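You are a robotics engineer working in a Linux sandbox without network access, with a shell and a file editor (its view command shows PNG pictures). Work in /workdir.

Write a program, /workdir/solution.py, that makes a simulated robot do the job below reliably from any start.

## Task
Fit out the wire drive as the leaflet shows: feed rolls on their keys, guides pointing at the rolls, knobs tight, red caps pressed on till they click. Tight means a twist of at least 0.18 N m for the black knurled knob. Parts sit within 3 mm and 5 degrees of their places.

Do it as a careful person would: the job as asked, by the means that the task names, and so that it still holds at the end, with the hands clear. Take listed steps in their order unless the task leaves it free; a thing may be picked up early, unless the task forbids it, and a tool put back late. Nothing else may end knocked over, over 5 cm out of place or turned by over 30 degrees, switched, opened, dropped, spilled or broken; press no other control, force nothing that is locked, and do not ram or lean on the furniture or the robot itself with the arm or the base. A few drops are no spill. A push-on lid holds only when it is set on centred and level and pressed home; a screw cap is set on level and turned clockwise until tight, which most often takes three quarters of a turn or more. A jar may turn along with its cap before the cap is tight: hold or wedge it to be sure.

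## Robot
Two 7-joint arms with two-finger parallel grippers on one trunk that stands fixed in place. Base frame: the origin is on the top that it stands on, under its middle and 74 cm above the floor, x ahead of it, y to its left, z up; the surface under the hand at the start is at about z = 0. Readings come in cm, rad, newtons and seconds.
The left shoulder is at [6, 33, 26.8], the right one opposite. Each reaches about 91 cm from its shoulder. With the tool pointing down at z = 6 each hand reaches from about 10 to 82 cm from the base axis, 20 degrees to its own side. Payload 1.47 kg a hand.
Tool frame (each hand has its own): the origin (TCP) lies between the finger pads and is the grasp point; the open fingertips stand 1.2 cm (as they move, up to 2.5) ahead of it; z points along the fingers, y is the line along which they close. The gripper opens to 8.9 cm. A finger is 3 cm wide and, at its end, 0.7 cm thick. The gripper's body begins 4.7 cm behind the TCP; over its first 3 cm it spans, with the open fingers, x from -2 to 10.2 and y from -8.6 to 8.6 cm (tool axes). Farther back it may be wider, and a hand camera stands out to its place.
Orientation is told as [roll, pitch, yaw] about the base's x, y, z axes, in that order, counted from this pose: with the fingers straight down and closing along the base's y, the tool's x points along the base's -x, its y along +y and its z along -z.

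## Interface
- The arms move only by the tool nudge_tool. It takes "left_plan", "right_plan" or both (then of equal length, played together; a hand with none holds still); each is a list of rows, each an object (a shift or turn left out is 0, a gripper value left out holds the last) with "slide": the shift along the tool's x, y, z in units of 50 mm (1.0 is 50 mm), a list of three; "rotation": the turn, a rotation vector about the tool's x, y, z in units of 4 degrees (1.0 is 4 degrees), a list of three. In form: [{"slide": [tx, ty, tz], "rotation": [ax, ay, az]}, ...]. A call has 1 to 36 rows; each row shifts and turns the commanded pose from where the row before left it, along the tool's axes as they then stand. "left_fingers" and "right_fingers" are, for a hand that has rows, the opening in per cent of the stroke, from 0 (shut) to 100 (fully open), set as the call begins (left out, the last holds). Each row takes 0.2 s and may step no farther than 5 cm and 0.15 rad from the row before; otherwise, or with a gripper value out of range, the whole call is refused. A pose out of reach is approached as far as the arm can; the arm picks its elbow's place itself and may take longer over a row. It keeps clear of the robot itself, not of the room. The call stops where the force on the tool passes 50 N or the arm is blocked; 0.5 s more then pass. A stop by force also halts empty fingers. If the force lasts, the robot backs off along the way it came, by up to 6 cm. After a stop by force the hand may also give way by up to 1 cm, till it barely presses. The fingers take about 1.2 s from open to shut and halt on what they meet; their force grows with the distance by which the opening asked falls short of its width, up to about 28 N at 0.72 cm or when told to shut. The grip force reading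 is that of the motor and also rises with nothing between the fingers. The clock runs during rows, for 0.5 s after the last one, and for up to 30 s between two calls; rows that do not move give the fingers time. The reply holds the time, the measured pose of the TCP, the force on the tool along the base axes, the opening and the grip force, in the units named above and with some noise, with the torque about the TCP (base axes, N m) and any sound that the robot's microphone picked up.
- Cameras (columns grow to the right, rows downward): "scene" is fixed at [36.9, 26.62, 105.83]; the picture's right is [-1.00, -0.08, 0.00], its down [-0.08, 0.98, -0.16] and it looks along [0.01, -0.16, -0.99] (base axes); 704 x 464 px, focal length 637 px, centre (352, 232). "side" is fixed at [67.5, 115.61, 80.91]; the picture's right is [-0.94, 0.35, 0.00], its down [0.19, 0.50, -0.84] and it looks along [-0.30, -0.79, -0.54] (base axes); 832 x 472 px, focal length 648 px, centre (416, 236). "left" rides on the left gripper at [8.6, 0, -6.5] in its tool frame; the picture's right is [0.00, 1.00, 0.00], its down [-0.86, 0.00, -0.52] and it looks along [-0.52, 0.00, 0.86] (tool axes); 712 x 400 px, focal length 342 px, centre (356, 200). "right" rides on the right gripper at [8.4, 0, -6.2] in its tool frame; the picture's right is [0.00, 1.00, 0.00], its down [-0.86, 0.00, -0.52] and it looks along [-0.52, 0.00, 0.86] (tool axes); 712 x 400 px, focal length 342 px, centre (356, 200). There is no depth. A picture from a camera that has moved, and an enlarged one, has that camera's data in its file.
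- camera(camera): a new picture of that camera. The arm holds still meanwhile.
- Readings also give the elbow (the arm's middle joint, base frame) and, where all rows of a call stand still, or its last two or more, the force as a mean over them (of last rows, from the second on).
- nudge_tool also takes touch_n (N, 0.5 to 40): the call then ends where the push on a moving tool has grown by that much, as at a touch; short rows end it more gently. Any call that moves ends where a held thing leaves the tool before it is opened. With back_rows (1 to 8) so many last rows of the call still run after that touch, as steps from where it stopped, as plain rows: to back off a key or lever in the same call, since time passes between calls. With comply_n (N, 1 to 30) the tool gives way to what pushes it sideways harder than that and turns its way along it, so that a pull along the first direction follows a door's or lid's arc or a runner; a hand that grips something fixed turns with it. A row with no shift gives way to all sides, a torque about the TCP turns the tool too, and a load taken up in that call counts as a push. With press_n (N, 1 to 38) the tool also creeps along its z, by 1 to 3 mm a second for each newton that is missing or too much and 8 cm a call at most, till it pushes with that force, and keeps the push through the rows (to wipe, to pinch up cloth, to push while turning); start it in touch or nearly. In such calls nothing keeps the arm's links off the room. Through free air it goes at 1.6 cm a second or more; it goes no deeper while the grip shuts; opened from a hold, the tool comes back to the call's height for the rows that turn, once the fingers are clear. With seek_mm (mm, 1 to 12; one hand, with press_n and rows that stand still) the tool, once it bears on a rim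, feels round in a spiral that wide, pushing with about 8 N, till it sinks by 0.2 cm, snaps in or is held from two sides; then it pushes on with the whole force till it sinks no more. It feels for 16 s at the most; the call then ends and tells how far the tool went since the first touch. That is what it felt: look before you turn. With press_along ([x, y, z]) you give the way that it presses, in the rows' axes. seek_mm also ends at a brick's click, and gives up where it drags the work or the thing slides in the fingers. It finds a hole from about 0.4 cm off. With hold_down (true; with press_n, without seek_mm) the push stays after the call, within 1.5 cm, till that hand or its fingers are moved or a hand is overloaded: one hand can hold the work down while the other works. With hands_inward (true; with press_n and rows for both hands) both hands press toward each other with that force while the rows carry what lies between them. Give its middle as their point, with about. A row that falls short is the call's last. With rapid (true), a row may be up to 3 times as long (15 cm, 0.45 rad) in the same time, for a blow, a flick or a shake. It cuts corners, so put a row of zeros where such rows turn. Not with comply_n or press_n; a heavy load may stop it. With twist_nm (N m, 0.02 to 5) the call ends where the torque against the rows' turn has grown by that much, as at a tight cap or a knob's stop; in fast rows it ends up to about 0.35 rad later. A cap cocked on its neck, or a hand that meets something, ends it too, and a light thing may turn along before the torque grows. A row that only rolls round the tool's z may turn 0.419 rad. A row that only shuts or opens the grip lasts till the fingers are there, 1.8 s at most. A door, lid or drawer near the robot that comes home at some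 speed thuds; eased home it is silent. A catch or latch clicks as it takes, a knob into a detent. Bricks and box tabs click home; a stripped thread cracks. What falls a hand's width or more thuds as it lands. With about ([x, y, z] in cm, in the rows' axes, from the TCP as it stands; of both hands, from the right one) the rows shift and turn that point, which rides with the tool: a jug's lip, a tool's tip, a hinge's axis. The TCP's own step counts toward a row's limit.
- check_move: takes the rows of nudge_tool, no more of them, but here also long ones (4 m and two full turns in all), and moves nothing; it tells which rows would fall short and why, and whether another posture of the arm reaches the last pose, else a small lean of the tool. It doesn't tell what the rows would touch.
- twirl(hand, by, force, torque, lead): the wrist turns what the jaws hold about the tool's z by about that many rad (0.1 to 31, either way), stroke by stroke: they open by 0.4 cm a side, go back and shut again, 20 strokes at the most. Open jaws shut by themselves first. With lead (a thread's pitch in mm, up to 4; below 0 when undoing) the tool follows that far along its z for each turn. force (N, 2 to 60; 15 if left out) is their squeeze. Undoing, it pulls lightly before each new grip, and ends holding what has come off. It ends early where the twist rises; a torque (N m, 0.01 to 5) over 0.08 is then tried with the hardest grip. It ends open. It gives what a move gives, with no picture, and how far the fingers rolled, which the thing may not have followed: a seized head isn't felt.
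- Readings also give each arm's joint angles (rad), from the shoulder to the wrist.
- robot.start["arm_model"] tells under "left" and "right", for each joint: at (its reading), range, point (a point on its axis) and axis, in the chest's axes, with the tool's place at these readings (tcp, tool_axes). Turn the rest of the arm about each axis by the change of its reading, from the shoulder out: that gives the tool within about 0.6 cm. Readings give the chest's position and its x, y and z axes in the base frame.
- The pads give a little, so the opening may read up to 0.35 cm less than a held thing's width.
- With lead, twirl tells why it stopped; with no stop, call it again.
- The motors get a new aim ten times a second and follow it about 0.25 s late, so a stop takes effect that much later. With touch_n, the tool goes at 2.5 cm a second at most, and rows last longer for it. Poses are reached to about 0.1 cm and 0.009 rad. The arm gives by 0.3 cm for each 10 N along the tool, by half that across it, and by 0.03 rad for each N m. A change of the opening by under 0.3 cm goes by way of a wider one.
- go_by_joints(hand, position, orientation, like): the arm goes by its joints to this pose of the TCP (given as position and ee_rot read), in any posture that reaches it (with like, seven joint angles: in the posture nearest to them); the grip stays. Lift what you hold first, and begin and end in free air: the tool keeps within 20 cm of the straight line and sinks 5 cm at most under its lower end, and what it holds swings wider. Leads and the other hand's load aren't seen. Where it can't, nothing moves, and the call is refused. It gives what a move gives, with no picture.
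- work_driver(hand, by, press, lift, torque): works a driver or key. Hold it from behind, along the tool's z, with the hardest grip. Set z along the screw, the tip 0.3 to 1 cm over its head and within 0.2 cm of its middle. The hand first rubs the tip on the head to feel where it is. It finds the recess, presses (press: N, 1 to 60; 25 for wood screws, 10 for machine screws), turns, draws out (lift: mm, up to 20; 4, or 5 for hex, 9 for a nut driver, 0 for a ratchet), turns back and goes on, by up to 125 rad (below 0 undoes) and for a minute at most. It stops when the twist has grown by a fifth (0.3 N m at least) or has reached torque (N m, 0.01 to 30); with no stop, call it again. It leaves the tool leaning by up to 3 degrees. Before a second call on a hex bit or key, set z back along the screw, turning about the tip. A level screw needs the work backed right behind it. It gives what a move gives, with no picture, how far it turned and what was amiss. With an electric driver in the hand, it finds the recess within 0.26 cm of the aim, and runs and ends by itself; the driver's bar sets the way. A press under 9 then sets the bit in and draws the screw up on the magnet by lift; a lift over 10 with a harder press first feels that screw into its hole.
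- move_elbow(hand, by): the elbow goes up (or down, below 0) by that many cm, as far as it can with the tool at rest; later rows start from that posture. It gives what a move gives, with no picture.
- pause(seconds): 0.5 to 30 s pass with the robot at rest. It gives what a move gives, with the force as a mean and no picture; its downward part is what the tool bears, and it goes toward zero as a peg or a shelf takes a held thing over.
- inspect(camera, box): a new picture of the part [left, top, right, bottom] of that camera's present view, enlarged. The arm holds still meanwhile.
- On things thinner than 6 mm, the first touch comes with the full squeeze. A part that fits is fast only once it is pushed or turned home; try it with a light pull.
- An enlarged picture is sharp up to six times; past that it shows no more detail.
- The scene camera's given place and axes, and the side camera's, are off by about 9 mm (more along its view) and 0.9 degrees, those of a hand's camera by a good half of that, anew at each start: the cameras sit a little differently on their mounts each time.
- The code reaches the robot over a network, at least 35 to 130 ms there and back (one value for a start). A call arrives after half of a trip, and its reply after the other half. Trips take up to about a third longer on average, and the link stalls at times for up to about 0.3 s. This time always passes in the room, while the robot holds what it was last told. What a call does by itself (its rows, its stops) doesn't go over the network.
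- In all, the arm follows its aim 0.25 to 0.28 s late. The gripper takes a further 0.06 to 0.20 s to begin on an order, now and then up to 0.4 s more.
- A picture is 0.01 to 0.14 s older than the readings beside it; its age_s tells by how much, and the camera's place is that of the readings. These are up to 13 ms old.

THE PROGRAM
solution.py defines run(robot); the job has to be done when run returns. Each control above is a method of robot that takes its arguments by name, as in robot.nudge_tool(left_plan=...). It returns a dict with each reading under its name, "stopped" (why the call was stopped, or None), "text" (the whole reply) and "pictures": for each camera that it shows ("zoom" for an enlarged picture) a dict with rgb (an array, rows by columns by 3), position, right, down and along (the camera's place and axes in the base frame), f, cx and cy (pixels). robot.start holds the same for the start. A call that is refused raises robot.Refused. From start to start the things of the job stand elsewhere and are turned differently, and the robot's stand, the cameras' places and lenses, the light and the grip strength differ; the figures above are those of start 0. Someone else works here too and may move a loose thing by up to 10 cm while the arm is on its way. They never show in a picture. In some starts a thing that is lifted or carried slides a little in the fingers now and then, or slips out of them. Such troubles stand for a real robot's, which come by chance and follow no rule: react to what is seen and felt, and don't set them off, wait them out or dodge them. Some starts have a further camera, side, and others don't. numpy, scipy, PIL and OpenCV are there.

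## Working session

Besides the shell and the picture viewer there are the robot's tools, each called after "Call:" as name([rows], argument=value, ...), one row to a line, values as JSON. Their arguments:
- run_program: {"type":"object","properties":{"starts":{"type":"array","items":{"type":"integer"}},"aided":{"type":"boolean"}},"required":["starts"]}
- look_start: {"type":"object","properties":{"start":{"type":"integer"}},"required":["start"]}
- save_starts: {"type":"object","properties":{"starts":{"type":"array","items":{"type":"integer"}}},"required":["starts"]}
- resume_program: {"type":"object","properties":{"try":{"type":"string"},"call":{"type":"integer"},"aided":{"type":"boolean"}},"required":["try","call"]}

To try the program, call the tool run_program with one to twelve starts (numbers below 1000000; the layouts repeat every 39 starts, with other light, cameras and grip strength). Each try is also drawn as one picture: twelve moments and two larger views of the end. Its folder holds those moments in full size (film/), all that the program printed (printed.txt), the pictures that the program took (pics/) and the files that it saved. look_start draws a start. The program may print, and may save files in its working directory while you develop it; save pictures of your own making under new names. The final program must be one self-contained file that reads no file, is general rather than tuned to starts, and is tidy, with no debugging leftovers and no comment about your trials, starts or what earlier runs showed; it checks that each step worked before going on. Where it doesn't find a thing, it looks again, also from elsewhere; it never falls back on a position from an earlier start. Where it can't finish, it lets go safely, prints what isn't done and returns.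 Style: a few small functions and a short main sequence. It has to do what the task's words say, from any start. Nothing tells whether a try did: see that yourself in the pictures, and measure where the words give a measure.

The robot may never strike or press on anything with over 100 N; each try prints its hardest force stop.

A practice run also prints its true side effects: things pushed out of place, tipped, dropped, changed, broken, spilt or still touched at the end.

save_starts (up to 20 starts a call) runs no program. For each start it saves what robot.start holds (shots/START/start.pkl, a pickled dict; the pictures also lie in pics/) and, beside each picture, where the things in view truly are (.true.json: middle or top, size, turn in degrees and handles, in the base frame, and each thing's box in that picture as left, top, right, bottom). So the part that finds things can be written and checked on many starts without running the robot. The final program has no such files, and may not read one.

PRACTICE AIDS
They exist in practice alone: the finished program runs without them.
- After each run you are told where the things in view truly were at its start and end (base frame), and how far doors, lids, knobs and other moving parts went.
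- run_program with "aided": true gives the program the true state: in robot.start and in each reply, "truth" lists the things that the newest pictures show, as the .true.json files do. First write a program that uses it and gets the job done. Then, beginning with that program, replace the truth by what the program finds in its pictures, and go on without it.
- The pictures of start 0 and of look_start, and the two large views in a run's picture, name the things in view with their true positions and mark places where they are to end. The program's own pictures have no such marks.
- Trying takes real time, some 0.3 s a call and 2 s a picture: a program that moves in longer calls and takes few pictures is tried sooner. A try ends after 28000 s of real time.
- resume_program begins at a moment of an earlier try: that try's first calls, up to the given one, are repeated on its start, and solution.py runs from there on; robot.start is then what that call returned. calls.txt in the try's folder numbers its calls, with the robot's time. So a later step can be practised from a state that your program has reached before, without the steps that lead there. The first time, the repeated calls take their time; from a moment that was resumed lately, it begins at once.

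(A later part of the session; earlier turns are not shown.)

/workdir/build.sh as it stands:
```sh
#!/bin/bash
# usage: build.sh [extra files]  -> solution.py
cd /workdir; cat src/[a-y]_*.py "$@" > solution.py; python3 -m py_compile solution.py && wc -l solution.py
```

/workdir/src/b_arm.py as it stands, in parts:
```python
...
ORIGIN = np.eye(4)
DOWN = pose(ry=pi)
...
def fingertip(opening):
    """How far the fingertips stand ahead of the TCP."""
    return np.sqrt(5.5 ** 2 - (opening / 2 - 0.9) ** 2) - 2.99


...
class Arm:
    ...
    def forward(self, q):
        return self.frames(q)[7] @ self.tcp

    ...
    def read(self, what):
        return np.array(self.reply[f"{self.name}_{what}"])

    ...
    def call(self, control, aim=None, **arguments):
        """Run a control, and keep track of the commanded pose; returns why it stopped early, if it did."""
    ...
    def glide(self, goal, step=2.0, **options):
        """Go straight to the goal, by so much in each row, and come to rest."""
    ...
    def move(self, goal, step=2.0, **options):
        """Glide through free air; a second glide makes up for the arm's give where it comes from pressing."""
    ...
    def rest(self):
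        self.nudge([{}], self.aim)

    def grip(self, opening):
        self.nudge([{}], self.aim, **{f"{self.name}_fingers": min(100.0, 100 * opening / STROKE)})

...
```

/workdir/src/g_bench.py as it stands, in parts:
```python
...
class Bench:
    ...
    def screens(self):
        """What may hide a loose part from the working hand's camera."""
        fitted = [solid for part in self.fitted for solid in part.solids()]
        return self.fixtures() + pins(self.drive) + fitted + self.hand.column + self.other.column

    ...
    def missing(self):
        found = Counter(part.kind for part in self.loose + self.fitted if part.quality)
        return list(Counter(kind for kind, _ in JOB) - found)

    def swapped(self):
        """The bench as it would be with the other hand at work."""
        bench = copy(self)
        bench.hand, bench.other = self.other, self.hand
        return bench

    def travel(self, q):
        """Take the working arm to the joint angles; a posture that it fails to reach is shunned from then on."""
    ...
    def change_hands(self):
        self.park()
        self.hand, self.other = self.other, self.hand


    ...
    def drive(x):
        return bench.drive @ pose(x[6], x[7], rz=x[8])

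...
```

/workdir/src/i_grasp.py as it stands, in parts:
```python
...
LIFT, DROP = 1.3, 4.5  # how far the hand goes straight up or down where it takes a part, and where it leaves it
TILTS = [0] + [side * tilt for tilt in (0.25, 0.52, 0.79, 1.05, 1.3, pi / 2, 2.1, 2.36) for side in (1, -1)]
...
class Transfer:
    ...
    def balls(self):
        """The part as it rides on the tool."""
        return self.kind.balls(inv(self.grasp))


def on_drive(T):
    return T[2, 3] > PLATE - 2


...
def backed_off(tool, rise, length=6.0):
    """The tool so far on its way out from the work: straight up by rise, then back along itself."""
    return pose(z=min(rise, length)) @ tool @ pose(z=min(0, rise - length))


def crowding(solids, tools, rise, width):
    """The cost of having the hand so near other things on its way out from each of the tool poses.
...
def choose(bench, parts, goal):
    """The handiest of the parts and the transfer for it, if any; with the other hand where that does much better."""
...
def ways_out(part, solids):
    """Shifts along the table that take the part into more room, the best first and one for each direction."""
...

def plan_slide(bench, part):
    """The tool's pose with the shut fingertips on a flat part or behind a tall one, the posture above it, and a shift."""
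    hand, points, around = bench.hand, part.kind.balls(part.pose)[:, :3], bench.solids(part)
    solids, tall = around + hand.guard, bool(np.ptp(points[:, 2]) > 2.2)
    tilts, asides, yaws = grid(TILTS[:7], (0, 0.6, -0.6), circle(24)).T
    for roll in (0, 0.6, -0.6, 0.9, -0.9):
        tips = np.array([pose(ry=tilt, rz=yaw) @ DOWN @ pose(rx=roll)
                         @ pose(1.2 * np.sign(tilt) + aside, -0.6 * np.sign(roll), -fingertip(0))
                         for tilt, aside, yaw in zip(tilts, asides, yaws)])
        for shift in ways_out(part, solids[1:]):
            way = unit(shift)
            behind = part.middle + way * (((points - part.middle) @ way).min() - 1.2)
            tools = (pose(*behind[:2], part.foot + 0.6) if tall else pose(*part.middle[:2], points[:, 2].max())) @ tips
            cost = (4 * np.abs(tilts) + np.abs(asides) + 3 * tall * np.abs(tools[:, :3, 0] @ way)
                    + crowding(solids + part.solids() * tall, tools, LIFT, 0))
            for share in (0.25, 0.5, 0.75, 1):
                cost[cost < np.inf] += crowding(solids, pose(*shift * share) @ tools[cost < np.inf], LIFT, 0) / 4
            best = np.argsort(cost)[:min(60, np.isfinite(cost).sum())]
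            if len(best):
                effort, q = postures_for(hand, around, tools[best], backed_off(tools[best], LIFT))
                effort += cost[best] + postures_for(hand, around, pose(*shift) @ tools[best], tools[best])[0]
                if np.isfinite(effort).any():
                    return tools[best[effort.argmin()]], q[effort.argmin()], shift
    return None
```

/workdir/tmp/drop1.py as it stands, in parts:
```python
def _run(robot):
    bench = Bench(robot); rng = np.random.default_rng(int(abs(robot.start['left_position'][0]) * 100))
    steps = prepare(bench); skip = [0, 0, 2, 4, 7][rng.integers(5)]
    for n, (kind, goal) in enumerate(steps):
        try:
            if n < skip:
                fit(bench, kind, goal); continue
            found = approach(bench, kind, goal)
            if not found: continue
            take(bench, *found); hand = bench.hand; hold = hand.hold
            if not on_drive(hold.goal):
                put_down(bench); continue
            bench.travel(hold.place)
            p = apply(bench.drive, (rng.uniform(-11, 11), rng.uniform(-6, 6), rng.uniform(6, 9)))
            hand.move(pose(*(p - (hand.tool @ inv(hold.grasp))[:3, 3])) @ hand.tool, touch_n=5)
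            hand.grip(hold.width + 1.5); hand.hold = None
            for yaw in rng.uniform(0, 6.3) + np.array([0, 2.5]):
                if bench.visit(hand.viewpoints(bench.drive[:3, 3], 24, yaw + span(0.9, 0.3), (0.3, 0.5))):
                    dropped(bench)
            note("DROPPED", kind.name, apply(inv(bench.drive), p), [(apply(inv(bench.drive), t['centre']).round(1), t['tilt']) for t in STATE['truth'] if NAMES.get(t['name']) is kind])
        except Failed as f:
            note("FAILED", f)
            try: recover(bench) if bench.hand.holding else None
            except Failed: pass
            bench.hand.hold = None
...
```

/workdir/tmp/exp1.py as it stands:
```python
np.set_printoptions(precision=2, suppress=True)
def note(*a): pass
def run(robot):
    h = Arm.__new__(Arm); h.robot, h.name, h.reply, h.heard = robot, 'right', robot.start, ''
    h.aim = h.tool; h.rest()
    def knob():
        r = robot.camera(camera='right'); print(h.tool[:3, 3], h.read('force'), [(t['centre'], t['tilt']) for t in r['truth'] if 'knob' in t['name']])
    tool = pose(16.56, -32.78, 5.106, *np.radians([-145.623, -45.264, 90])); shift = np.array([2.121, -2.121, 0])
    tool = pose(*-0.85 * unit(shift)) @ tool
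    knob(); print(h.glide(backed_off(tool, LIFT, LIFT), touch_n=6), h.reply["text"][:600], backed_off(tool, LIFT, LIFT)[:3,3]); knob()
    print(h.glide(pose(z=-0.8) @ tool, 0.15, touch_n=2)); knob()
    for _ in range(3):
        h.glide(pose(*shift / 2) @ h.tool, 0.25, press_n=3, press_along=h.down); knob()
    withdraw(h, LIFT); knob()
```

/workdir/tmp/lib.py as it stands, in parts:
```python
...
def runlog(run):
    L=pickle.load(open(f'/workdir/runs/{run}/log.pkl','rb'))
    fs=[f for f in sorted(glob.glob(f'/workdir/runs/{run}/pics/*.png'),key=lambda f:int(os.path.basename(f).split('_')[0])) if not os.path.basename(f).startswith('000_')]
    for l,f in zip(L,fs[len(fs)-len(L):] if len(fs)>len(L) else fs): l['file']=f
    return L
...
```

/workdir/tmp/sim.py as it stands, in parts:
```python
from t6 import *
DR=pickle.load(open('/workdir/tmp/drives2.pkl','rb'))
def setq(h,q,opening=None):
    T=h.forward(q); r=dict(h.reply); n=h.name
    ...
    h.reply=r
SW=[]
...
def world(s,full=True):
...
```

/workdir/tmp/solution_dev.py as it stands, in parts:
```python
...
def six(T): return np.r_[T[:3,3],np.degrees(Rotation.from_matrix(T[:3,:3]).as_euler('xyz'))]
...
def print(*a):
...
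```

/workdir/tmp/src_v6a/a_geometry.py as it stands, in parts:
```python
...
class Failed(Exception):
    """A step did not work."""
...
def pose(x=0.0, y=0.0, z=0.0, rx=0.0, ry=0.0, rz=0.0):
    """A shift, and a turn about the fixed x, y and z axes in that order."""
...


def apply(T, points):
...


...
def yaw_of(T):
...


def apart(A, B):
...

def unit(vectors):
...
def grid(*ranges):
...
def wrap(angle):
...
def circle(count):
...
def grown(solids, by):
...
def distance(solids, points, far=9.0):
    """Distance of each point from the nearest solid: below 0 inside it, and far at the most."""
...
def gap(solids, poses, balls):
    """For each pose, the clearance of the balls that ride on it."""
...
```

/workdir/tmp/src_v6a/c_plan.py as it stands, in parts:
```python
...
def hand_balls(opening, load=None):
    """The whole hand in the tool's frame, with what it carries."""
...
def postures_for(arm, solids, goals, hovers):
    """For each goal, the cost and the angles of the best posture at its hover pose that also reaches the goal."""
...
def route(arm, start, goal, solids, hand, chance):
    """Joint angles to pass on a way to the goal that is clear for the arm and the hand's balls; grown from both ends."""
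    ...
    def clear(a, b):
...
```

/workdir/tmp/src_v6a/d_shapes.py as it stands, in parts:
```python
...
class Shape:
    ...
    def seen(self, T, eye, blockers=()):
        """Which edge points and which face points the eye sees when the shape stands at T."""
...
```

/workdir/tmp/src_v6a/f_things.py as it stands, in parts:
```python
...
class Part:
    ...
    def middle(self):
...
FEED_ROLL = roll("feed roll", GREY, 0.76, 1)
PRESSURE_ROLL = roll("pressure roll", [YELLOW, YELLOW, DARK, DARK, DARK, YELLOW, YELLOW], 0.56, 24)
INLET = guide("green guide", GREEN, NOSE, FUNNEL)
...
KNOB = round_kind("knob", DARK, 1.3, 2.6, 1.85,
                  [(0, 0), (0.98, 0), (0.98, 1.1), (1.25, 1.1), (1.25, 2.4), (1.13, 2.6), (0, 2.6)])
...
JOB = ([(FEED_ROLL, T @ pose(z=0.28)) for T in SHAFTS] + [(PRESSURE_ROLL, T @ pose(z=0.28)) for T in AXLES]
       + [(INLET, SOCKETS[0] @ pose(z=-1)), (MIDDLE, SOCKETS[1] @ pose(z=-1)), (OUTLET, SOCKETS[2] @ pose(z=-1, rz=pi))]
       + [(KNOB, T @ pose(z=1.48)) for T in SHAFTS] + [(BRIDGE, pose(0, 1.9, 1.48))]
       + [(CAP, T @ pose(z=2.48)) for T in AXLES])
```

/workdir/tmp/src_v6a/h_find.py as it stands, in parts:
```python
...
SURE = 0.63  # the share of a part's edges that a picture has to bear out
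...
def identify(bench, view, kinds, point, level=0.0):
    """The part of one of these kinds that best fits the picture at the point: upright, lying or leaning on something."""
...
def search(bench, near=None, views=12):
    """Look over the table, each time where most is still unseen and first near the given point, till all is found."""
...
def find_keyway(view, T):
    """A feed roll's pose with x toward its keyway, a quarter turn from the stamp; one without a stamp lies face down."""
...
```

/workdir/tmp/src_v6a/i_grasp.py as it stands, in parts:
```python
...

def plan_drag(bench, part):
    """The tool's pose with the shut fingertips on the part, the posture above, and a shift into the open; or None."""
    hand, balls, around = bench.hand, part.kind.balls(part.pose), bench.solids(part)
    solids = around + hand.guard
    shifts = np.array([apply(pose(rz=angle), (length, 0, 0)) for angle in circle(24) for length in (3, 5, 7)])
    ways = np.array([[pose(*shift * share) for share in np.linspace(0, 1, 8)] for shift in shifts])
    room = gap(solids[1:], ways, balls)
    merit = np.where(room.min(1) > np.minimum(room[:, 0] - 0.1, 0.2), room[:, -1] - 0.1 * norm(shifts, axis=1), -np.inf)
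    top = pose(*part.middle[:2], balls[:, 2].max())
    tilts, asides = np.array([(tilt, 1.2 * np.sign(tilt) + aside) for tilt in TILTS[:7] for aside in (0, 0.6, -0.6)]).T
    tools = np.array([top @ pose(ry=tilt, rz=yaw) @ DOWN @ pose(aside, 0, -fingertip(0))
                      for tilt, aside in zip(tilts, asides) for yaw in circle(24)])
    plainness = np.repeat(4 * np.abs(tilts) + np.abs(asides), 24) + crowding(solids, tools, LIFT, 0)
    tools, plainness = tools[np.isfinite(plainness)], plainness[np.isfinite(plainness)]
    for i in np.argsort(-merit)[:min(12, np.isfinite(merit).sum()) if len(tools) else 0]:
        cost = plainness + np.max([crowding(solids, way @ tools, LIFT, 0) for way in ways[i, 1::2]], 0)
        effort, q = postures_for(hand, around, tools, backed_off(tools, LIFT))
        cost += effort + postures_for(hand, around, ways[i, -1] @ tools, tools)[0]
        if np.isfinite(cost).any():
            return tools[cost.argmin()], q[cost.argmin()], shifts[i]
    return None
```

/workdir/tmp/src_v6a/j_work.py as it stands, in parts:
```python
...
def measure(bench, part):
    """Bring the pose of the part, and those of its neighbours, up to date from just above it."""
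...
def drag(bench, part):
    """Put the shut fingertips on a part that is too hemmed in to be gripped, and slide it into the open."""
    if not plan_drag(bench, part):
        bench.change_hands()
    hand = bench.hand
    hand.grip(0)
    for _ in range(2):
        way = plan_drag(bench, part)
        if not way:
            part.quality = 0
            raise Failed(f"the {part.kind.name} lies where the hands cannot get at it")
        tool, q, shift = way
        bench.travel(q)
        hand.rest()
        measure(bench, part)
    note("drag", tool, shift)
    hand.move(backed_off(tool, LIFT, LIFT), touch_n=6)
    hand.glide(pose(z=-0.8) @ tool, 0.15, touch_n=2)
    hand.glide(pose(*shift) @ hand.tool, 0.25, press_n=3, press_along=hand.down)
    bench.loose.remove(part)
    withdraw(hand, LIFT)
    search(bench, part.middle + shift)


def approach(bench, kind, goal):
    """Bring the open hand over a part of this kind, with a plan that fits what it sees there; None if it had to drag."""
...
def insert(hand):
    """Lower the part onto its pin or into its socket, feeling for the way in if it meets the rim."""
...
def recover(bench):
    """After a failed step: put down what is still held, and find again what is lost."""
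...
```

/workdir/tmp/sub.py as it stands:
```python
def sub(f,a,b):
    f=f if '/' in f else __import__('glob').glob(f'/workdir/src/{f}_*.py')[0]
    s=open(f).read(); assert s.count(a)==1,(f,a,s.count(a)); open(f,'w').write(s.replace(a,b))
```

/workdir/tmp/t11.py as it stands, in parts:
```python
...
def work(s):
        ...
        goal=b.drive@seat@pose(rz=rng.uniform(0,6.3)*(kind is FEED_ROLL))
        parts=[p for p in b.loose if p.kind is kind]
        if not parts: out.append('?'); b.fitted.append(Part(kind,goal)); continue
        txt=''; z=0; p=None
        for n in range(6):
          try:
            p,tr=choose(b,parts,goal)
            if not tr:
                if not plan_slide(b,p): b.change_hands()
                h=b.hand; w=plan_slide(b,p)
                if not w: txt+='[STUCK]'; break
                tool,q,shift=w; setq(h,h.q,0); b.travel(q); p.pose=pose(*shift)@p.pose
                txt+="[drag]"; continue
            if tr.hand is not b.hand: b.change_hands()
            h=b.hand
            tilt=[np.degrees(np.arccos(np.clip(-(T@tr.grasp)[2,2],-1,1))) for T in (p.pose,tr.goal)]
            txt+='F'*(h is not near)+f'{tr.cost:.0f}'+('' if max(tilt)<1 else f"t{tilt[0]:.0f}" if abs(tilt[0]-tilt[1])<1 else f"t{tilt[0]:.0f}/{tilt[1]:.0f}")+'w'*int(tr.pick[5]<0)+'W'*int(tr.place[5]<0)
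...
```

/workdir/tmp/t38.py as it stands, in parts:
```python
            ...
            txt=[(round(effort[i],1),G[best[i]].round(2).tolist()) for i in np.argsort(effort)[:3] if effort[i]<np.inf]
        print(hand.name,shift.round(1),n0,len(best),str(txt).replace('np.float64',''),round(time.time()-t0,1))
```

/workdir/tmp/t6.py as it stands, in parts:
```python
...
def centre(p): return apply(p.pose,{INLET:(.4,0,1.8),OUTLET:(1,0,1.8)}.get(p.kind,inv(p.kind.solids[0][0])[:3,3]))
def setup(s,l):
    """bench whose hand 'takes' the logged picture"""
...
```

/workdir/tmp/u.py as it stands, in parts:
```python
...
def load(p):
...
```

```bash
cd /workdir/tmp; export OMP_NUM_THREADS=1; cat > t42.py <<'E'
from sim import *
b=world(25); goal=b.drive@JOB[8][1]
for kind,seat in JOB[:8]:
    p=max([p for p in b.loose if p.kind is kind],key=lambda p:apart(p.pose,b.hand.foot)); b.loose.remove(p); b.fitted.append(Part(kind,b.drive@seat))
part=[p for p in b.loose if p.kind is KNOB][0]
for bench in (b,b.swapped()):
    hand, points, around = bench.hand, part.kind.balls(part.pose)[:, :3], bench.solids(part)
    solids=around+grown(hand.guard,.2)
    G=grid(TILTS[:7],(0,),(0,.3,-.3,.6,-.6,.9,-.9),circle(24))
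    tips=np.array([pose(ry=tilt, rz=yaw) @ DOWN @ pose(rx=roll) @ pose(1.5*np.sign(tilt), -0.7 * np.sign(roll), -fingertip(0)) for tilt,aside,roll,yaw in G])
    for shift in [apply(pose(rz=a),(4,0,0)) for a in np.radians([-90,-75,-60,-45])]:
      for back in (0,.4,.8):
        t0=time.time()
        way=unit(shift); behind = part.middle - way * back
        tools=pose(*behind[:2],2.6)@tips
        cost=crowding(solids,tools,LIFT,0)
        n0=np.isfinite(cost).sum()
        for share in (0.25, 0.5, 0.75, 1): cost[cost < np.inf] += crowding(solids, pose(*shift * share) @ tools[cost < np.inf], LIFT, 0) / 4
        best = np.argsort(cost)[:min(100, np.isfinite(cost).sum())]; txt=''
        if len(best):
            effort, q = postures_for(hand, around, tools[best], backed_off(tools[best], LIFT))
            effort += cost[best] + postures_for(hand, around, pose(*shift) @ tools[best], tools[best])[0]
            txt=[(round(effort[i],1),G[best[i]].round(2).tolist(),round(abs(tools[best[i],:3,0]@way),2)) for i in np.argsort(effort)[:4] if effort[i]<np.inf]
        print(hand.name,shift.round(1),back,n0,len(best),str(txt).replace('np.float64',''),round(time.time()-t0,1))
E
python3 t42.py
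```

```text
right [ 0. -4.  0.] 0 4 4 [((4.5), [-0.25, 0.0, -0.9, 0.79], (0.69)), ((4.8), [-0.25, 0.0, -0.9, 1.05], (0.84)), ((5.0), [-0.25, 0.0, -0.9, 1.31], (0.94)), ((6.3), [0.25, 0.0, 0.9, 3.67], (0.48))] 1.1
right [ 0. -4.  0.] 0.4 7 3 [((4.4), [-0.25, 0.0, -0.9, 0.79], (0.69)), ((4.8), [-0.25, 0.0, -0.9, 1.05], (0.84)), ((6.9), [0.25, 0.0, 0.9, 3.67], (0.48))] 1.1
right [ 0. -4.  0.] 0.8 7 3 [((4.3), [-0.25, 0.0, -0.9, 0.79], (0.69)), ((4.7), [-0.25, 0.0, -0.9, 1.05], (0.84)), ((7.3), [0.25, 0.0, 0.9, 3.67], (0.48))] 1.2
right [ 1.  -3.9  0. ] 0 4 4 [((3.5), [-0.25, 0.0, -0.9, 0.79], (0.48)), ((3.8), [-0.25, 0.0, -0.9, 1.05], (0.69)), ((4.0), [-0.25, 0.0, -0.9, 1.31], (0.84)), ((5.6), [0.25, 0.0, 0.9, 3.67], (0.25))] 1.3
right [ 1.  -3.9  0. ] 0.4 2 2 [((3.8), [-0.25, 0.0, -0.9, 0.79], (0.48)), ((4.1), [-0.25, 0.0, -0.9, 1.05], (0.69))] 1.3
right [ 1.  -3.9  0. ] 0.8 2 2 [((4.1), [-0.25, 0.0, -0.9, 0.79], (0.48)), ((4.3), [-0.25, 0.0, -0.9, 1.05], (0.69))] 1.2
right [ 2.  -3.5  0. ] 0 4 4 [((3.3), [-0.25, 0.0, -0.9, 0.79], (0.25)), ((3.5), [-0.25, 0.0, -0.9, 1.05], (0.48)), ((3.7), [-0.25, 0.0, -0.9, 1.31], (0.69)), ((5.6), [0.25, 0.0, 0.9, 3.67], (0.0))] 1.2
right [ 2.  -3.5  0. ] 0.4 2 2 [((4.0), [-0.25, 0.0, -0.9, 0.79], (0.25)), ((4.1), [-0.25, 0.0, -0.9, 1.05], (0.48))] 1.2
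right [ 2.  -3.5  0. ] 0.8 1 1 [((4.7), [-0.25, 0.0, -0.9, 0.79], (0.25))] 1.2
right [ 2.8 -2.8  0. ] 0 4 4 [((3.3), [-0.25, 0.0, -0.9, 0.79], (0.0)), ((3.4), [-0.25, 0.0, -0.9, 1.05], (0.25)), ((3.6), [-0.25, 0.0, -0.9, 1.31], (0.48)), ((5.6), [0.25, 0.0, 0.9, 3.67], (0.25))] 1.1
right [ 2.8 -2.8  0. ] 0.4 1 1 [((4.2), [-0.25, 0.0, -0.9, 0.79], (0.0))] 1.1
right [ 2.8 -2.8  0. ] 0.8 0 0  1.0
left [ 0. -4.  0.] 0 11 10 [] 1.4
left [ 0. -4.  0.] 0.4 9 8 [] 1.3
left [ 0. -4.  0.] 0.8 12 8 [] 1.4
left [ 1.  -3.9  0. ] 0 11 11 [] 1.4
left [ 1.  -3.9  0. ] 0.4 8 8 [] 1.2
left [ 1.  -3.9  0. ] 0.8 7 7 [] 1.4
left [ 2.  -3.5  0. ] 0 11 11 [] 1.4
left [ 2.  -3.5  0. ] 0.4 7 7 [] 1.2
left [ 2.  -3.5  0. ] 0.8 2 2 [] 1.2
left [ 2.8 -2.8  0. ] 0 11 11 [] 1.4
left [ 2.8 -2.8  0. ] 0.4 3 3 [] 1.1
left [ 2.8 -2.8  0. ] 0.8 1 1 [] 1.4
```

```bash
cd /workdir; python3 - <<'E'
s=open('tmp/exp1.py').read()
i=s.index('    tool = pose(16.56'); j=s.index('    knob(); print(h.glide')
s=s[:i]+'''    shift = np.array([0, -4, 0.]); tool = pose(15.68, -31.96 + 0.8, 2.6) @ pose(ry=-0.25, rz=0.785) @ DOWN @ pose(rx=-0.9) @ pose(-1.5, 0.7, -fingertip(0))
    print(h.glide(pose(3, -3, 5) @ h.tool, touch_n=6), h.glide(pose(z=2) @ backed_off(tool, LIFT, 8), touch_n=6), h.glide(backed_off(tool, LIFT), touch_n=6))
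'''+s[j:].replace('h.reply["text"][:600], ','').replace('shift / 2','shift / 3')
open('tmp/exp1.py','w').write(s)
E
./build.sh tmp/exp1.py
```

```text
1724 solution.py
```

Call:
resume_program(try="027_start64", call=295, aided=true)

```text
start 64: the program ran to its end; ended at 725 s after 18 calls; force stops 0; side effects: none; picture: runs/030_start64/film.png
truly, at the start (base frame, cm): silver feed roll middle [17.9, -18.0, 0.6], turned -18.0 degrees; black pressure roll middle [38.9, -13.0, 0.6], turned -116.0 degrees; silver feed roll middle [30.9, 6.3, 0.6], turned 66.0 degrees; black pressure roll middle [26.2, -6.6, 0.6], turned -61.0 degrees; yellow bridge middle [10.2, -16.5, 0.5], turned 95.0 degrees; green inlet guide middle [36.0, -32.2, 1.8], turned -107.0 degrees; white double guide middle [39.0, -48.2, 1.8], turned 7.0 degrees; brass outlet guide middle [34.5, -44.0, 2.0], turned 0.0 degrees; black knurled knob middle [15.7, -32.0, 1.3], turned 143.0 degrees; red axle cap middle [40.7, -23.4, 0.8], turned -51.0 degrees; black knurled knob middle [16.8, -49.6, 1.3], turned 42.0 degrees; red axle cap middle [28.3, -33.9, 0.8], turned -71.0 degrees; leaflet middle [55.9, -33.5, 13.3], turned -84.0 degrees
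truly, at the end (base frame, cm): silver feed roll middle [24.6, -23.4, 8.7], turned -115.0 degrees; black pressure roll middle [28.4, -16.6, 8.7], turned 168.0 degrees; silver feed roll middle [24.6, -16.6, 8.7], turned 179.0 degrees; black pressure roll middle [28.4, -23.4, 8.7], turned -136.0 degrees; yellow bridge middle [10.2, -16.5, 0.5], turned 95.0 degrees; green inlet guide middle [26.5, -12.6, 8.6], turned -90.0 degrees; white double guide middle [26.5, -20.0, 8.6], turned 90.0 degrees; brass outlet guide middle [26.5, -26.8, 8.6], turned 90.0 degrees; black knurled knob middle [15.7, -32.0, 1.3], turned 143.0 degrees; red axle cap middle [40.7, -23.4, 0.8], turned -51.0 degrees; black knurled knob middle [24.6, -16.6, 10.6], turned -24.0 degrees; red axle cap middle [28.3, -33.9, 0.8], turned -71.0 degrees; leaflet middle [55.9, -33.5, 13.3], turned -84.0 degrees
None None None
[ 20.67 -36.04  12.66] [ 0.4  0.7 -0.5] [([15.7, -32.0, 1.3], 0), ([24.6, -16.6, 10.6], 0)]
None [ 17.39 -31.54   6.27]
[ 20.57 -35.91  12.53] [0.7 0.2 0.5] [([15.7, -32.0, 1.3], 0), ([24.6, -16.6, 10.6], 0)]
None
[ 20.5  -35.69  12.55] [ 0.4  0.2 -0.2] [([15.7, -32.0, 1.3], 0), ([24.6, -16.6, 10.6], 0)]
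[ 20.52 -36.2   12.46] [ 0.2  0.2 -0.7] [([15.7, -32.0, 1.3], 0), ([24.6, -16.6, 10.6], 0)]
[ 20.62 -36.28  12.45] [-0.2 -0.4  0.3] [([15.7, -32.0, 1.3], 0), ([24.6, -16.6, 10.6], 0)]
[ 20.62 -36.39  12.55] [ 0.1  0.4 -0.2] [([15.7, -32.0, 1.3], 0), ([24.6, -16.6, 10.6], 0)]
[ 22.85 -39.55  16.68] [-0.2 -0.4  0.9] [([15.7, -32.0, 1.3], 0), ([24.6, -16.6, 10.6], 0)]
```

```bash
cd /workdir/tmp; cat > t43.py <<'E'
from sim import *
b=world(25); goal=b.drive@JOB[8][1]
for kind,seat in JOB[:8]:
    p=max([p for p in b.loose if p.kind is kind],key=lambda p:apart(p.pose,b.hand.foot)); b.loose.remove(p); b.fitted.append(Part(kind,b.drive@seat))
part=[p for p in b.loose if p.kind is KNOB][0]; h=b.hand
tool = pose(15.68, -31.96 + 0.8, 2.6) @ pose(ry=-0.25, rz=0.785) @ DOWN @ pose(rx=-0.9) @ pose(-1.5, 0.7, -fingertip(0))
e,q=postures_for(h,b.solids(part),tool[None],backed_off(tool,LIFT)[None]); print(e,q)
for via in route(h,np.array([-0.46,-0.021,-0.095,2.673,0.204,1.428,-2.512]),q[0],b.solids(),hand_balls(0),b.chance):
    T=h.forward(via); print(dict(position=T[:3,3].round(2).tolist(),like=via.round(3).tolist(),orientation=Rotation.from_matrix((T @ DOWN)[:3, :3]).as_euler("xyz").round(4).tolist()),',')
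E
python3 t43.py
```

```text
[1.134] [[-0.492 -0.09  -0.132  2.738  0.279  1.39   1.434]]
{'position': [19.48, -34.65, 19.0], 'like': [-0.498, -0.37, -0.145, 2.645, 0.245, 1.743, 1.554], 'orientation': [0.9, -0.25, 0.785]} ,
{'position': [19.48, -34.65, 9.1], 'like': [-0.492, -0.09, -0.132, 2.738, 0.279, 1.39, 1.434], 'orientation': [0.9, -0.25, 0.785]} ,
```

```bash
cd /workdir; python3 - <<'E'
s=open('tmp/exp1.py').read()
i=s.index('    print(h.glide(pose(3'); j=s.index('    knob(); print(h.glide')
s=s[:i]+'''    h.glide(pose(2, -2, 10) @ h.tool, touch_n=6)
    for d in ({'position': [19.48, -34.65, 19.0], 'like': [-0.498, -0.37, -0.145, 2.645, 0.245, 1.743, 1.554], 'orientation': [0.9, -0.25, 0.785]} ,
{'position': [19.48, -34.65, 9.1], 'like': [-0.492, -0.09, -0.132, 2.738, 0.279, 1.39, 1.434], 'orientation': [0.9, -0.25, 0.785]}): h.call('go_by_joints', hand='right', **d)
'''+s[j:]
open('tmp/exp1.py','w').write(s)
E
./build.sh tmp/exp1.py
```

```text
1726 solution.py
```

Call:
resume_program(try="027_start64", call=295, aided=true)

```text
start 64: the program ran to its end; ended at 735 s after 18 calls; force stops 0; side effects: none; picture: runs/031_start64/film.png
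truly, at the start (base frame, cm): silver feed roll middle [17.9, -18.0, 0.6], turned -18.0 degrees; black pressure roll middle [38.9, -13.0, 0.6], turned -116.0 degrees; silver feed roll middle [30.9, 6.3, 0.6], turned 66.0 degrees; black pressure roll middle [26.2, -6.6, 0.6], turned -61.0 degrees; yellow bridge middle [10.2, -16.5, 0.5], turned 95.0 degrees; green inlet guide middle [36.0, -32.2, 1.8], turned -107.0 degrees; white double guide middle [39.0, -48.2, 1.8], turned 7.0 degrees; brass outlet guide middle [34.5, -44.0, 2.0], turned 0.0 degrees; black knurled knob middle [15.7, -32.0, 1.3], turned 143.0 degrees; red axle cap middle [40.7, -23.4, 0.8], turned -51.0 degrees; black knurled knob middle [16.8, -49.6, 1.3], turned 42.0 degrees; red axle cap middle [28.3, -33.9, 0.8], turned -71.0 degrees; leaflet middle [55.9, -33.5, 13.3], turned -84.0 degrees
truly, at the end (base frame, cm): silver feed roll middle [24.6, -23.4, 8.7], turned -115.0 degrees; black pressure roll middle [28.4, -16.6, 8.7], turned 168.0 degrees; silver feed roll middle [24.6, -16.6, 8.7], turned 179.0 degrees; black pressure roll middle [28.4, -23.4, 8.7], turned -136.0 degrees; yellow bridge middle [10.2, -16.5, 0.5], turned 95.0 degrees; green inlet guide middle [26.5, -12.6, 8.6], turned -90.0 degrees; white double guide middle [26.5, -20.0, 8.6], turned 90.0 degrees; brass outlet guide middle [26.5, -26.8, 8.6], turned 90.0 degrees; black knurled knob middle [15.5, -35.2, 1.3], turned 143.0 degrees; red axle cap middle [40.7, -23.4, 0.8], turned -51.0 degrees; black knurled knob middle [24.6, -16.6, 10.6], turned -24.0 degrees; red axle cap middle [28.3, -33.9, 0.8], turned -71.0 degrees; leaflet middle [55.9, -33.5, 13.3], turned -84.0 degrees
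[ 19.48 -34.64   9.14] [-0.5 -0.3  1.3] [([15.7, -32.0, 1.3], 0), ([24.6, -16.6, 10.6], 0)]
None [ 17.39 -31.54   6.27]
[ 17.37 -31.57   6.23] [-0.1 -0.7  0.1] [([15.7, -32.0, 1.3], 0), ([24.6, -16.6, 10.6], 0)]
stopped in row 12 (right hand): the force on the tool changed by as much as was asked; the commanded pose now lies on the row's line, as far along as the tool got
[ 17.45 -31.6    4.82] [0.9 0.  2.1] [([15.7, -32.0, 1.3], 0), ([24.6, -16.6, 10.6], 0)]
[ 17.52 -32.94   4.82] [-0.1  0.  -0.1] [([15.7, -33.0, 1.3], 0), ([24.6, -16.6, 10.6], 0)]
[ 17.48 -34.23   4.82] [0.5 0.8 4.9] [([15.6, -34.1, 1.3], 0), ([24.6, -16.6, 10.6], 0)]
[ 17.47 -35.53   4.8 ] [-0.7  1.5  4.1] [([15.5, -35.2, 1.3], 0), ([24.6, -16.6, 10.6], 0)]
[ 19.63 -38.58   9.04] [ 0.4 -0.5  0.6] [([15.5, -35.2, 1.3], 0), ([24.6, -16.6, 10.6], 0)]
```

```bash
cd /workdir; export OMP_NUM_THREADS=1; python3 - <<'E'
import sys; sys.path.insert(0,'tmp')
from sub import sub
s=open('src/i_grasp.py').read()
i=s.index('def plan_slide')
s=s[:i]+'''def plan_drag(bench, part):
    """The tool's pose with a corner of the shut fingers on the part, the posture above it, and a shift; or None.

    A tall part is touched behind its middle, so that it does not tip.
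    """
    hand, heights, around = bench.hand, part.kind.balls(part.pose)[:, 2], bench.solids(part)
    solids, behind = around + grown(hand.guard, 0.25), 0.8 * (np.ptp(heights) > 2)
    tilts, asides, yaws = grid(TILTS[:7], (0, 0.5, -0.5), circle(24)).T
    for roll in (0, 0.6, -0.6, 0.9, -0.9):
        tips = np.array([pose(ry=tilt, rz=yaw) @ DOWN @ pose(rx=roll)
                         @ pose(1.4 * np.sign(tilt) + aside, -0.7 * np.sign(roll), -fingertip(0))
                         for tilt, aside, yaw in zip(tilts, asides, yaws)])
        for shift in ways_out(part, solids[1:]):
            tools = pose(*(part.middle - behind * unit(shift))[:2], heights.max()) @ tips
            cost = 4 * np.abs(tilts) + 4 * np.abs(asides) + crowding(solids, tools, LIFT, 0)
            for share in (0.25, 0.5, 0.75, 1):
                cost[cost < np.inf] += crowding(solids, pose(*shift * share) @ tools[cost < np.inf], LIFT, 0) / 4
            best = np.argsort(cost)[:min(60, np.isfinite(cost).sum())]
            if len(best):
                effort, q = postures_for(hand, around, tools[best], backed_off(tools[best], LIFT))
                effort += cost[best] + postures_for(hand, around, pose(*shift) @ tools[best], tools[best])[0]
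                if np.isfinite(effort).any():
                    return tools[best[effort.argmin()]], q[effort.argmin()], shift
    return None
'''
open('src/i_grasp.py','w').write(s)
sub('j','''    if not plan_drag(bench, part):
        bench.change_hands()
    hand = bench.hand
    hand.grip(0)
    for _ in range(2):
        way = plan_drag(bench, part)
        if not way:
            part.quality = 0
            raise Failed(f"the {part.kind.name} lies where the hands cannot get at it")
        tool, q, shift = way
        bench.travel(q)
        hand.rest()
        measure(bench, part)
    note("drag", tool, shift)
''','''    way = plan_drag(bench, part)
    if not way:
        bench.change_hands()
        way = plan_drag(bench, part)
    if not way:
        part.quality = 0
        raise Failed(f"the {part.kind.name} lies where the hands cannot get at it")
    hand, (tool, q, shift), planned = bench.hand, way, part.middle
    hand.grip(0)
    bench.travel(q)
    hand.rest()
    measure(bench, part)
    if norm(part.middle - planned) > 0.5:
        return
    tool = pose(*part.middle - planned) @ tool
    note("drag", tool, shift)
    hand.shunned.append(q)
''')
E
cd tmp; sed -i 's/plan_slide/plan_drag/g' t35.py t11.py;  python3 t35.py
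```

```text
None 6.9122700691223145
25.097455501556396
[  17.081  -31.423    5.334 -128.434  -29.794   60.   ] [-0.46   0.009 -0.124  2.672  0.267  1.444 -2.064] [ 1.812 -6.761  0.   ]
[[ 15.667 -30.927   2.799]
 [ 15.883 -30.551   3.047]
 [ 15.153 -30.945   3.275]
 [ 15.153 -30.945   3.275]] [ 15.7 -32.    1.3]
[[2.1, -2.1, 0.0], [2.5, -4.3, 0.0], [0.0, 7.0, 0.0], [1.8, -6.8, 0.0], [6.1, -3.5, 0.0], [0.8, 2.9, 0.0], [-0.0, -7.0, 0.0], [1.5, 2.6, 0.0], [-1.8, 6.8, 0.0], [2.9, -0.8, 0.0], [2.1, 2.1, 0.0]]
[ 17.253 -37.796   1.3  ] 9.824292935089591
```

```bash
cd /workdir; export OMP_NUM_THREADS=1; python3 - <<'E'
import sys; sys.path.insert(0,'tmp')
from sub import sub
sub('h','''SURE = 0.63  # the share of a part's edges that a picture has to bear out
''','''SURE, LIKELY = 0.63, 0.35  # the share of a part's edges that a picture has to bear out
''')
sub('h','''    screens, found = bench.screens(), []
''','''    screens, found = bench.screens(), []
    props = screens + [solid for part in bench.loose if norm(part.middle - point) > 0.1 for solid in part.solids()]
''')
sub('h','''        room = gap(screens, ORIGIN, part.kind.balls(part.pose))
        afloat = part.leaning and (room > 0.4 or abs(part.foot - level) > 0.4)
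        found.append((part.quality - handicap - (afloat or room < -0.25 and not in_rack), part))
''','''        balls = part.kind.balls(part.pose)
        afloat = part.leaning and (gap(props, ORIGIN, balls) > 0.4 or abs(part.foot - level) > 0.4)
        found.append((part.quality - handicap - (afloat or gap(screens, ORIGIN, balls) < -0.25 and not in_rack), part))
''')
sub('h','''        if part.quality > 0.35 and distance(screens, part.middle[None])[0] < part.kind.size + 0.5:''',
'''        if part.quality > LIKELY and distance(props, part.middle[None])[0] < part.kind.size + 0.5:''')
E
cd tmp; cat > t44.py <<'E'
from t6 import *
L=runlog('027_start29')
for l in L:
    if l['point'] is not None and norm(l['point'][:2]-[35.3,-1])<3 and 50<l['k']<135:
        b,v=setup(29,l); b.loose=[p for p in b.loose if p.kind is not INLET]; t=time.time()
        p=identify(b,v,[INLET],l['point']); print(l['k'],l['tag'],round(p.quality,2),p.leaning,centre(p),six(p.pose),round(time.time()-t,1))
        if p.leaning: last=p
from sim import *
b=world(29); b.loose=[p for p in b.loose if p.kind not in (INLET,FEED_ROLL,PRESSURE_ROLL)]+[last]
tr=choose(b,[last],b.drive@JOB[4][1])[1]; print(tr and (tr.cost,tr.width,six(last.pose@tr.grasp),six(tr.goal)))
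w=plan_drag(b,last); print(w and (six(w[0]),w[2]))
E
python3 t44.py
```

```text
62 notice 0.78 True [35.579 -1.138  0.895] [ 35.319  -2.847   0.255 -68.26    3.662   6.143] 5.1
69 notice 0.75 True [35.375 -0.815  1.04 ] [ 35.085  -2.501   0.351 -66.747   2.909   5.011] 3.3
72 notice 0.76 True [35.877 -0.86   0.944] [ 35.6    -2.583   0.347 -69.545   4.46    5.727] 3.1
88 notice 0.83 True [35.423 -0.822  1.048] [ 35.155  -2.576   0.546 -72.506   5.358   5.963] 3.2
90 measure 0.82 True [35.296 -0.855  0.885] [ 35.029  -2.586   0.308 -70.302   4.049   5.85 ] 3.4
92 notice 0.88 True [35.455 -0.972  0.952] [ 35.188  -2.679   0.307 -68.038   3.835   6.026] 3.2
94 notice 0.79 True [35.371 -0.798  0.888] [ 35.094  -2.517   0.282 -69.274   4.176   5.666] 3.1
102 notice 0.84 True [35.433 -0.829  1.036] [ 35.161  -2.565   0.477 -70.825   4.355   5.728] 3.1
104 measure 0.82 True [35.272 -0.845  0.867] [ 35.     -2.578   0.296 -70.408   4.454   5.798] 3.3
106 notice 0.85 True [35.443 -0.928  0.992] [ 35.156  -2.629   0.341 -67.703   4.305   5.567] 3.4
108 notice 0.71 False [35.371 -0.793  0.7  ] [ 35.219  -2.631   0.7   -90.      0.      7.812] 3.3
110 measure 0.83 True [35.315 -0.868  0.866] [ 35.048  -2.583   0.244 -68.797   3.919   5.937] 3.3
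112 measure 0.82 True [35.338 -0.864  0.861] [ 35.073  -2.597   0.29  -70.541   3.997   5.871] 3.7
114 notice 0.88 True [35.463 -0.961  0.942] [ 35.191  -2.666   0.293 -67.883   3.915   5.887] 3.3
116 notice 0.72 True [35.367 -0.767  1.047] [ 35.123  -2.524   0.542 -71.549   8.403   7.742] 3.8
122 notice 0.87 True [35.431 -0.77   0.845] [ 35.147  -2.474   0.197 -67.951   3.85    5.46 ] 3.4
133 notice 0.84 True [35.348 -0.799  0.852] [ 35.076  -2.519   0.244 -69.542   2.818   5.353] 3.3
None
(array([  34.95 ,   -0.837,    4.408,  180.   ,    0.   , -105.   ]), array([ 1.294, -4.83 ,  0.   ]))
```

```bash
cd /workdir; export OMP_NUM_THREADS=1; python3 - <<'E'
import sys; sys.path.insert(0,'tmp')
from sub import sub
sub('g','''        self.drive, self.leaflet, self.loose, self.fitted = None, None, [], []
''','''        self.drive, self.leaflet, self.loose, self.fitted, self.doubtful = None, None, [], [], []
''')
sub('h','''            if part.quality > SURE and part.kind in bench.missing() and distance(known, part.middle[None])[0] > 0.3:
                note("found", part.kind.name, part.pose, part.quality)
                bench.loose.append(part)
''','''            if part.quality > LIKELY and part.kind in bench.missing() and distance(known, part.middle[None])[0] > 0.3:
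                note("found", part.kind.name, part.pose, part.quality)
                (bench.loose if part.quality > SURE else bench.doubtful).append(part)
''')
sub('h','''    note("  turned", covers)
''','')
sub('j','''    """Bring the pose of the part, and those of its neighbours, up to date from just above it."""''',
'''    """Bring the pose of the part, and those of its neighbours, up to date from just above it; False if it lies oddly."""''')
sub('j','''    if seen.quality < SURE - 0.1:
        bench.loose.remove(part)''','''    clear = seen.quality > SURE - 0.1
    if seen.quality < LIKELY or not clear and on_drive(part.pose):
        bench.loose.remove(part)''')
sub('j','''        part.pose = find_keyway(view, part.pose)
''','''        part.pose = find_keyway(view, part.pose)
    return clear
''')
sub('j','''    """Put the shut fingertips on a part that is too hemmed in to be gripped, and slide it into the open."""''',
'''    """Put the shut fingertips on a part that is too hemmed in or lies too oddly to be gripped, and slide it clear."""''')
sub('j','''    if norm(part.middle - planned) > 0.5:
        return
    tool = pose(*part.middle - planned) @ tool
''','''    if norm(part.middle - planned) > 1:
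        return
    tool = pose(*part.middle - planned) @ tool
''')
sub('j','''    hand.move(backed_off(tool, LIFT, LIFT), touch_n=6)
    hand.glide(pose(z=-0.8) @ tool, 0.15, touch_n=2)
    hand.glide(pose(*shift) @ hand.tool, 0.25, press_n=3, press_along=hand.down)
''','''    if not hand.glide(backed_off(tool, LIFT, LIFT), 0.5, touch_n=4):
        hand.glide(pose(z=-1) @ tool, 0.15, touch_n=2)
    if apart(hand.tool, tool) < 3:
        hand.glide(pose(*shift) @ hand.tool, 0.25, press_n=3, press_along=hand.down)
''')
sub('j','''        measure(bench, part)
        solids = bench.solids(part) + hand.guard
''','''        if not measure(bench, part):
            return drag(bench, part)
        solids = bench.solids(part) + hand.guard
''')
sub('j','''def recover(bench):
    """After a failed step: put down what is still held, and find again what is lost."""
    near = bench.hand.tool[:3, 3]
''','''def recover(bench, kind):
    """After a failed step: put down what is still held, and find again what is lost, or what looks most like it."""
    near, bench.doubtful = bench.hand.tool[:3, 3], []
''')
sub('j','''        bench.change_hands()
        search(bench, near)
''','''        bench.change_hands()
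        search(bench, near)
    likely = [part for part in bench.doubtful if part.kind is kind and kind in bench.missing()]
    if likely:
        bench.loose.append(max(likely, key=lambda part: part.quality + 0.2 * bench.chance.random()))
''')
sub('j','''                recover(bench)''','''                recover(bench, kind)''')
E
sed -i 's/recover(bench) if/recover(bench, kind) if/' tmp/drop1.py
grep -n -B25 -A12 "FAILED" runs/027_start34/trace.txt | cut -c1-220
```

```text
130-    # plan right 1.515 [  27.193   11.379    2.736 -180.       0.     124.   ] [ -3.4   -1.9    0.28   0.     0.   -91.  ]
131-83 nudge {'right_fingers': 47.19} 157.5 [27.21, 11.36, 8.7] [0.0, -0.002, 0.52] [-0.5, -0.4, 0.0] 4.24  
132-84 go_by  160.1 [27.21, 11.38, 8.73] [0.0, -0.002, -0.978] [1.5, 0.1, -0.6] 4.24  dq 0.01 
133-85 nudge  161.0 [27.21, 11.37, 8.72] [-0.002, -0.002, -0.978] [0.9, -0.4, 0.0] 4.24  
134-86 camer  pic 39
135-87 inspe  pic 40
136-    # measured 0.910 [ 27.222  11.416   0.      0.      0.    109.   ] was [ 27.193  11.379   0.      0.      0.    109.   ] ['true', [27.2, 11.4, 0.6], 108.0, 0]
137-    # keyway 0.042
138-88 nudge {'touch_n': 5} 164.2 [27.15, 11.28, 4.03] [-0.002, -0.002, -0.978] [0.6, 0.1, 0.3] 4.24  
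139-89 nudge {'touch_n': 4} 166.0 [27.21, 11.31, 2.62] [-0.002, -0.002, -0.978] [0.6, -0.2, -0.1] 4.24  
140-90 nudge {'right_fingers': 0.0} 167.2 [27.2, 11.31, 2.62] [-0.002, -0.002, -0.978] [0.8, -0.3, 0.3] 3.69  
141-91 nudge {'touch_n': 12} 168.7 [27.19, 11.24, 3.96] [-0.002, -0.002, -0.978] [0.0, -0.2, -1.0] 3.69  
142-92 nudge  170.1 [27.2, 11.22, 8.59] [-0.002, -0.002, -0.978] [0.1, 1.0, -0.8] 3.69  
143-93 go_by  173.0 [29.58, -16.62, 16.82] [0.002, -0.002, 0.239] [0.1, -0.1, -2.4] 3.69  dq 0.02 
144-94 nudge  174.1 [29.52, -16.62, 15.25] [0.002, 0.002, 0.248] [-0.2, 0.0, -1.1] 3.69  
145-95 inspe  pic 41
146-    # held 0.954 0 [ 0.026  0.005  0.061  0.041 -0.34  -0.064] ['true', [29.5, -16.6, 13.2], 173.0, 0] [ 29.442 -16.636  13.23 ]
147-    # slid 0.079
148-96 nudge {'touch_n': 6} 175.6 [29.61, -16.57, 14.03] [0.002, 0.002, 0.248] [0.9, 0.8, -1.6] 3.69  
149-97 nudge {'touch_n': 5} 179.5 [29.73, -16.58, 11.82] [0.002, 0.002, 0.248] [-1.1, -0.8, -1.6] 3.69 stopped in row 16 (right hand): the force on the tool changed by as much as was asked; the commanded pose now lies on
150-    # lowered [-0.067 -0.016  1.12  -0.081 -0.14   0.214]
151-98 nudge {'press_n': 10, 'seek_mm': 3, 'press_along': [-0.0, -0.0, 1.0]} 184.5 [29.77, -16.55, 11.38] [-0.005, 0.003, 0.242] [0.0, -1.1, 0.6] 3.62 stopped in row 2 (right hand): it sank and bears again, or is held fr
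152-    # sought [-0.109 -0.029  0.68   0.321 -0.092 -0.13 ]
153-99 nudge {'touch_n': 12} 187.1 [29.69, -16.46, 15.91] [-0.005, 0.003, 0.244] [0.1, 0.3, 0.0] 3.62  
154-100 nudge  188.2 [29.61, -16.52, 17.43] [-0.005, 0.003, 0.244] [-0.1, 0.0, -1.4] 3.62  
155:    # FAILED the feed roll did not go in
156-101 nudge {'touch_n': 10} 189.8 [29.61, -16.4, 18.41] [-0.005, 0.003, 0.244] [-0.3, 0.2, 0.1] 3.62  
157-102 go_by  192.5 [21.64, 5.97, 8.64] [0.0, 0.0, 0.258] [-0.4, 0.7, 0.0] 3.62  dq 0.13 
158-103 nudge  194.5 [21.56, 6.03, 7.09] [0.0, 0.0, 0.26] [0.2, -0.7, -0.8] 3.62  
159-104 inspe  pic 42
160-    # held 0.585 0 [-0.037  0.006  0.013  0.24   2.564  0.116] ['true', [21.5, 6.0, 5.1], 171.0, 11] [21.487  6.011  5.07 ]
161-    # held 0.528 106 [ 0.012  0.004  0.249 -0.501 -0.795  0.28 ] ['true', [21.5, 6.0, 5.1], 171.0, 11] [21.487  6.011  5.07 ]
162-    # held 0.933 106 [ 0.005  0.     0.092 -0.441 10.57   0.337] ['true', [21.5, 6.0, 5.1], 171.0, 11] [21.487  6.011  5.07 ]
163-    # slid 0.334
164-105 nudge {'touch_n': 6} 196.2 [21.27, 5.94, 7.15] [-0.01, -0.182, 0.267] [1.2, -0.4, -0.9] 3.62  
165-106 nudge {'touch_n': 6} 197.5 [21.29, 5.93, 6.13] [-0.01, -0.182, 0.267] [0.6, 0.0, -0.8] 3.62  
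166-107 nudge {'touch_n': 2} 202.8 [21.13, 5.94, 2.7] [-0.01, -0.182, 0.267] [0.2, -0.2, 1.1] 3.62 stopped in row 23 (right hand): the force on the tool changed by as much as was asked; the commanded pose now lies on the
167-    # lowered [ 0.066 -0.007  0.022  0.096 -0.118 -0.139]
```

```bash
cd /workdir/tmp; cat > t45.py <<'E'
from t6 import *
rows=[]
for d in sorted(glob.glob('/workdir/runs/02[1267]_*')):
    L=pickle.load(open(d+'/log.pkl','rb'))
    for l in L:
        if l['tag']=='check_hold' and l['hold'][0]=='feed roll' and l['truth']:
            T=l['tool']@inv(l['hold'][1]); c=[t for t in l['truth'] if 'feed' in t['name'] and norm(t['centre']-T[:3,3])<1.5]
            if c and T[2,2]>.99 and T[2,3]>10:
                G=l['hold'][1]; spin=np.degrees(np.arctan2(G[1,1],G[0,1]))%180
                rows.append((round(spin),round(np.degrees(wrap(np.radians(c[0]['yaw'])-yaw_of(T))),1),l['opening'],round(np.degrees(np.arccos(-G[2,2]))),d[-11:]))
for r in sorted(rows): print(*r,end=' | ')
E
python3 t45.py
```

```text
/workdir/tmp/t45.py:10: RuntimeWarning: invalid value encountered in arccos
  rows.append((round(spin),round(np.degrees(wrap(np.radians(c[0]['yaw'])-yaw_of(T))),1),l['opening'],round(np.degrees(np.arccos(-G[2,2]))),d[-11:]))
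Traceback (most recent call last):
  File "/workdir/tmp/t45.py", line 10, in <module>
    rows.append((round(spin),round(np.degrees(wrap(np.radians(c[0]['yaw'])-yaw_of(T))),1),l['opening'],round(np.degrees(np.arccos(-G[2,2]))),d[-11:]))
                                                                                                       ~~~~~^^^^^^^^^^^^^^^^^^^^^^^^^^^^^^^^
ValueError: cannot convert float NaN to integer
```

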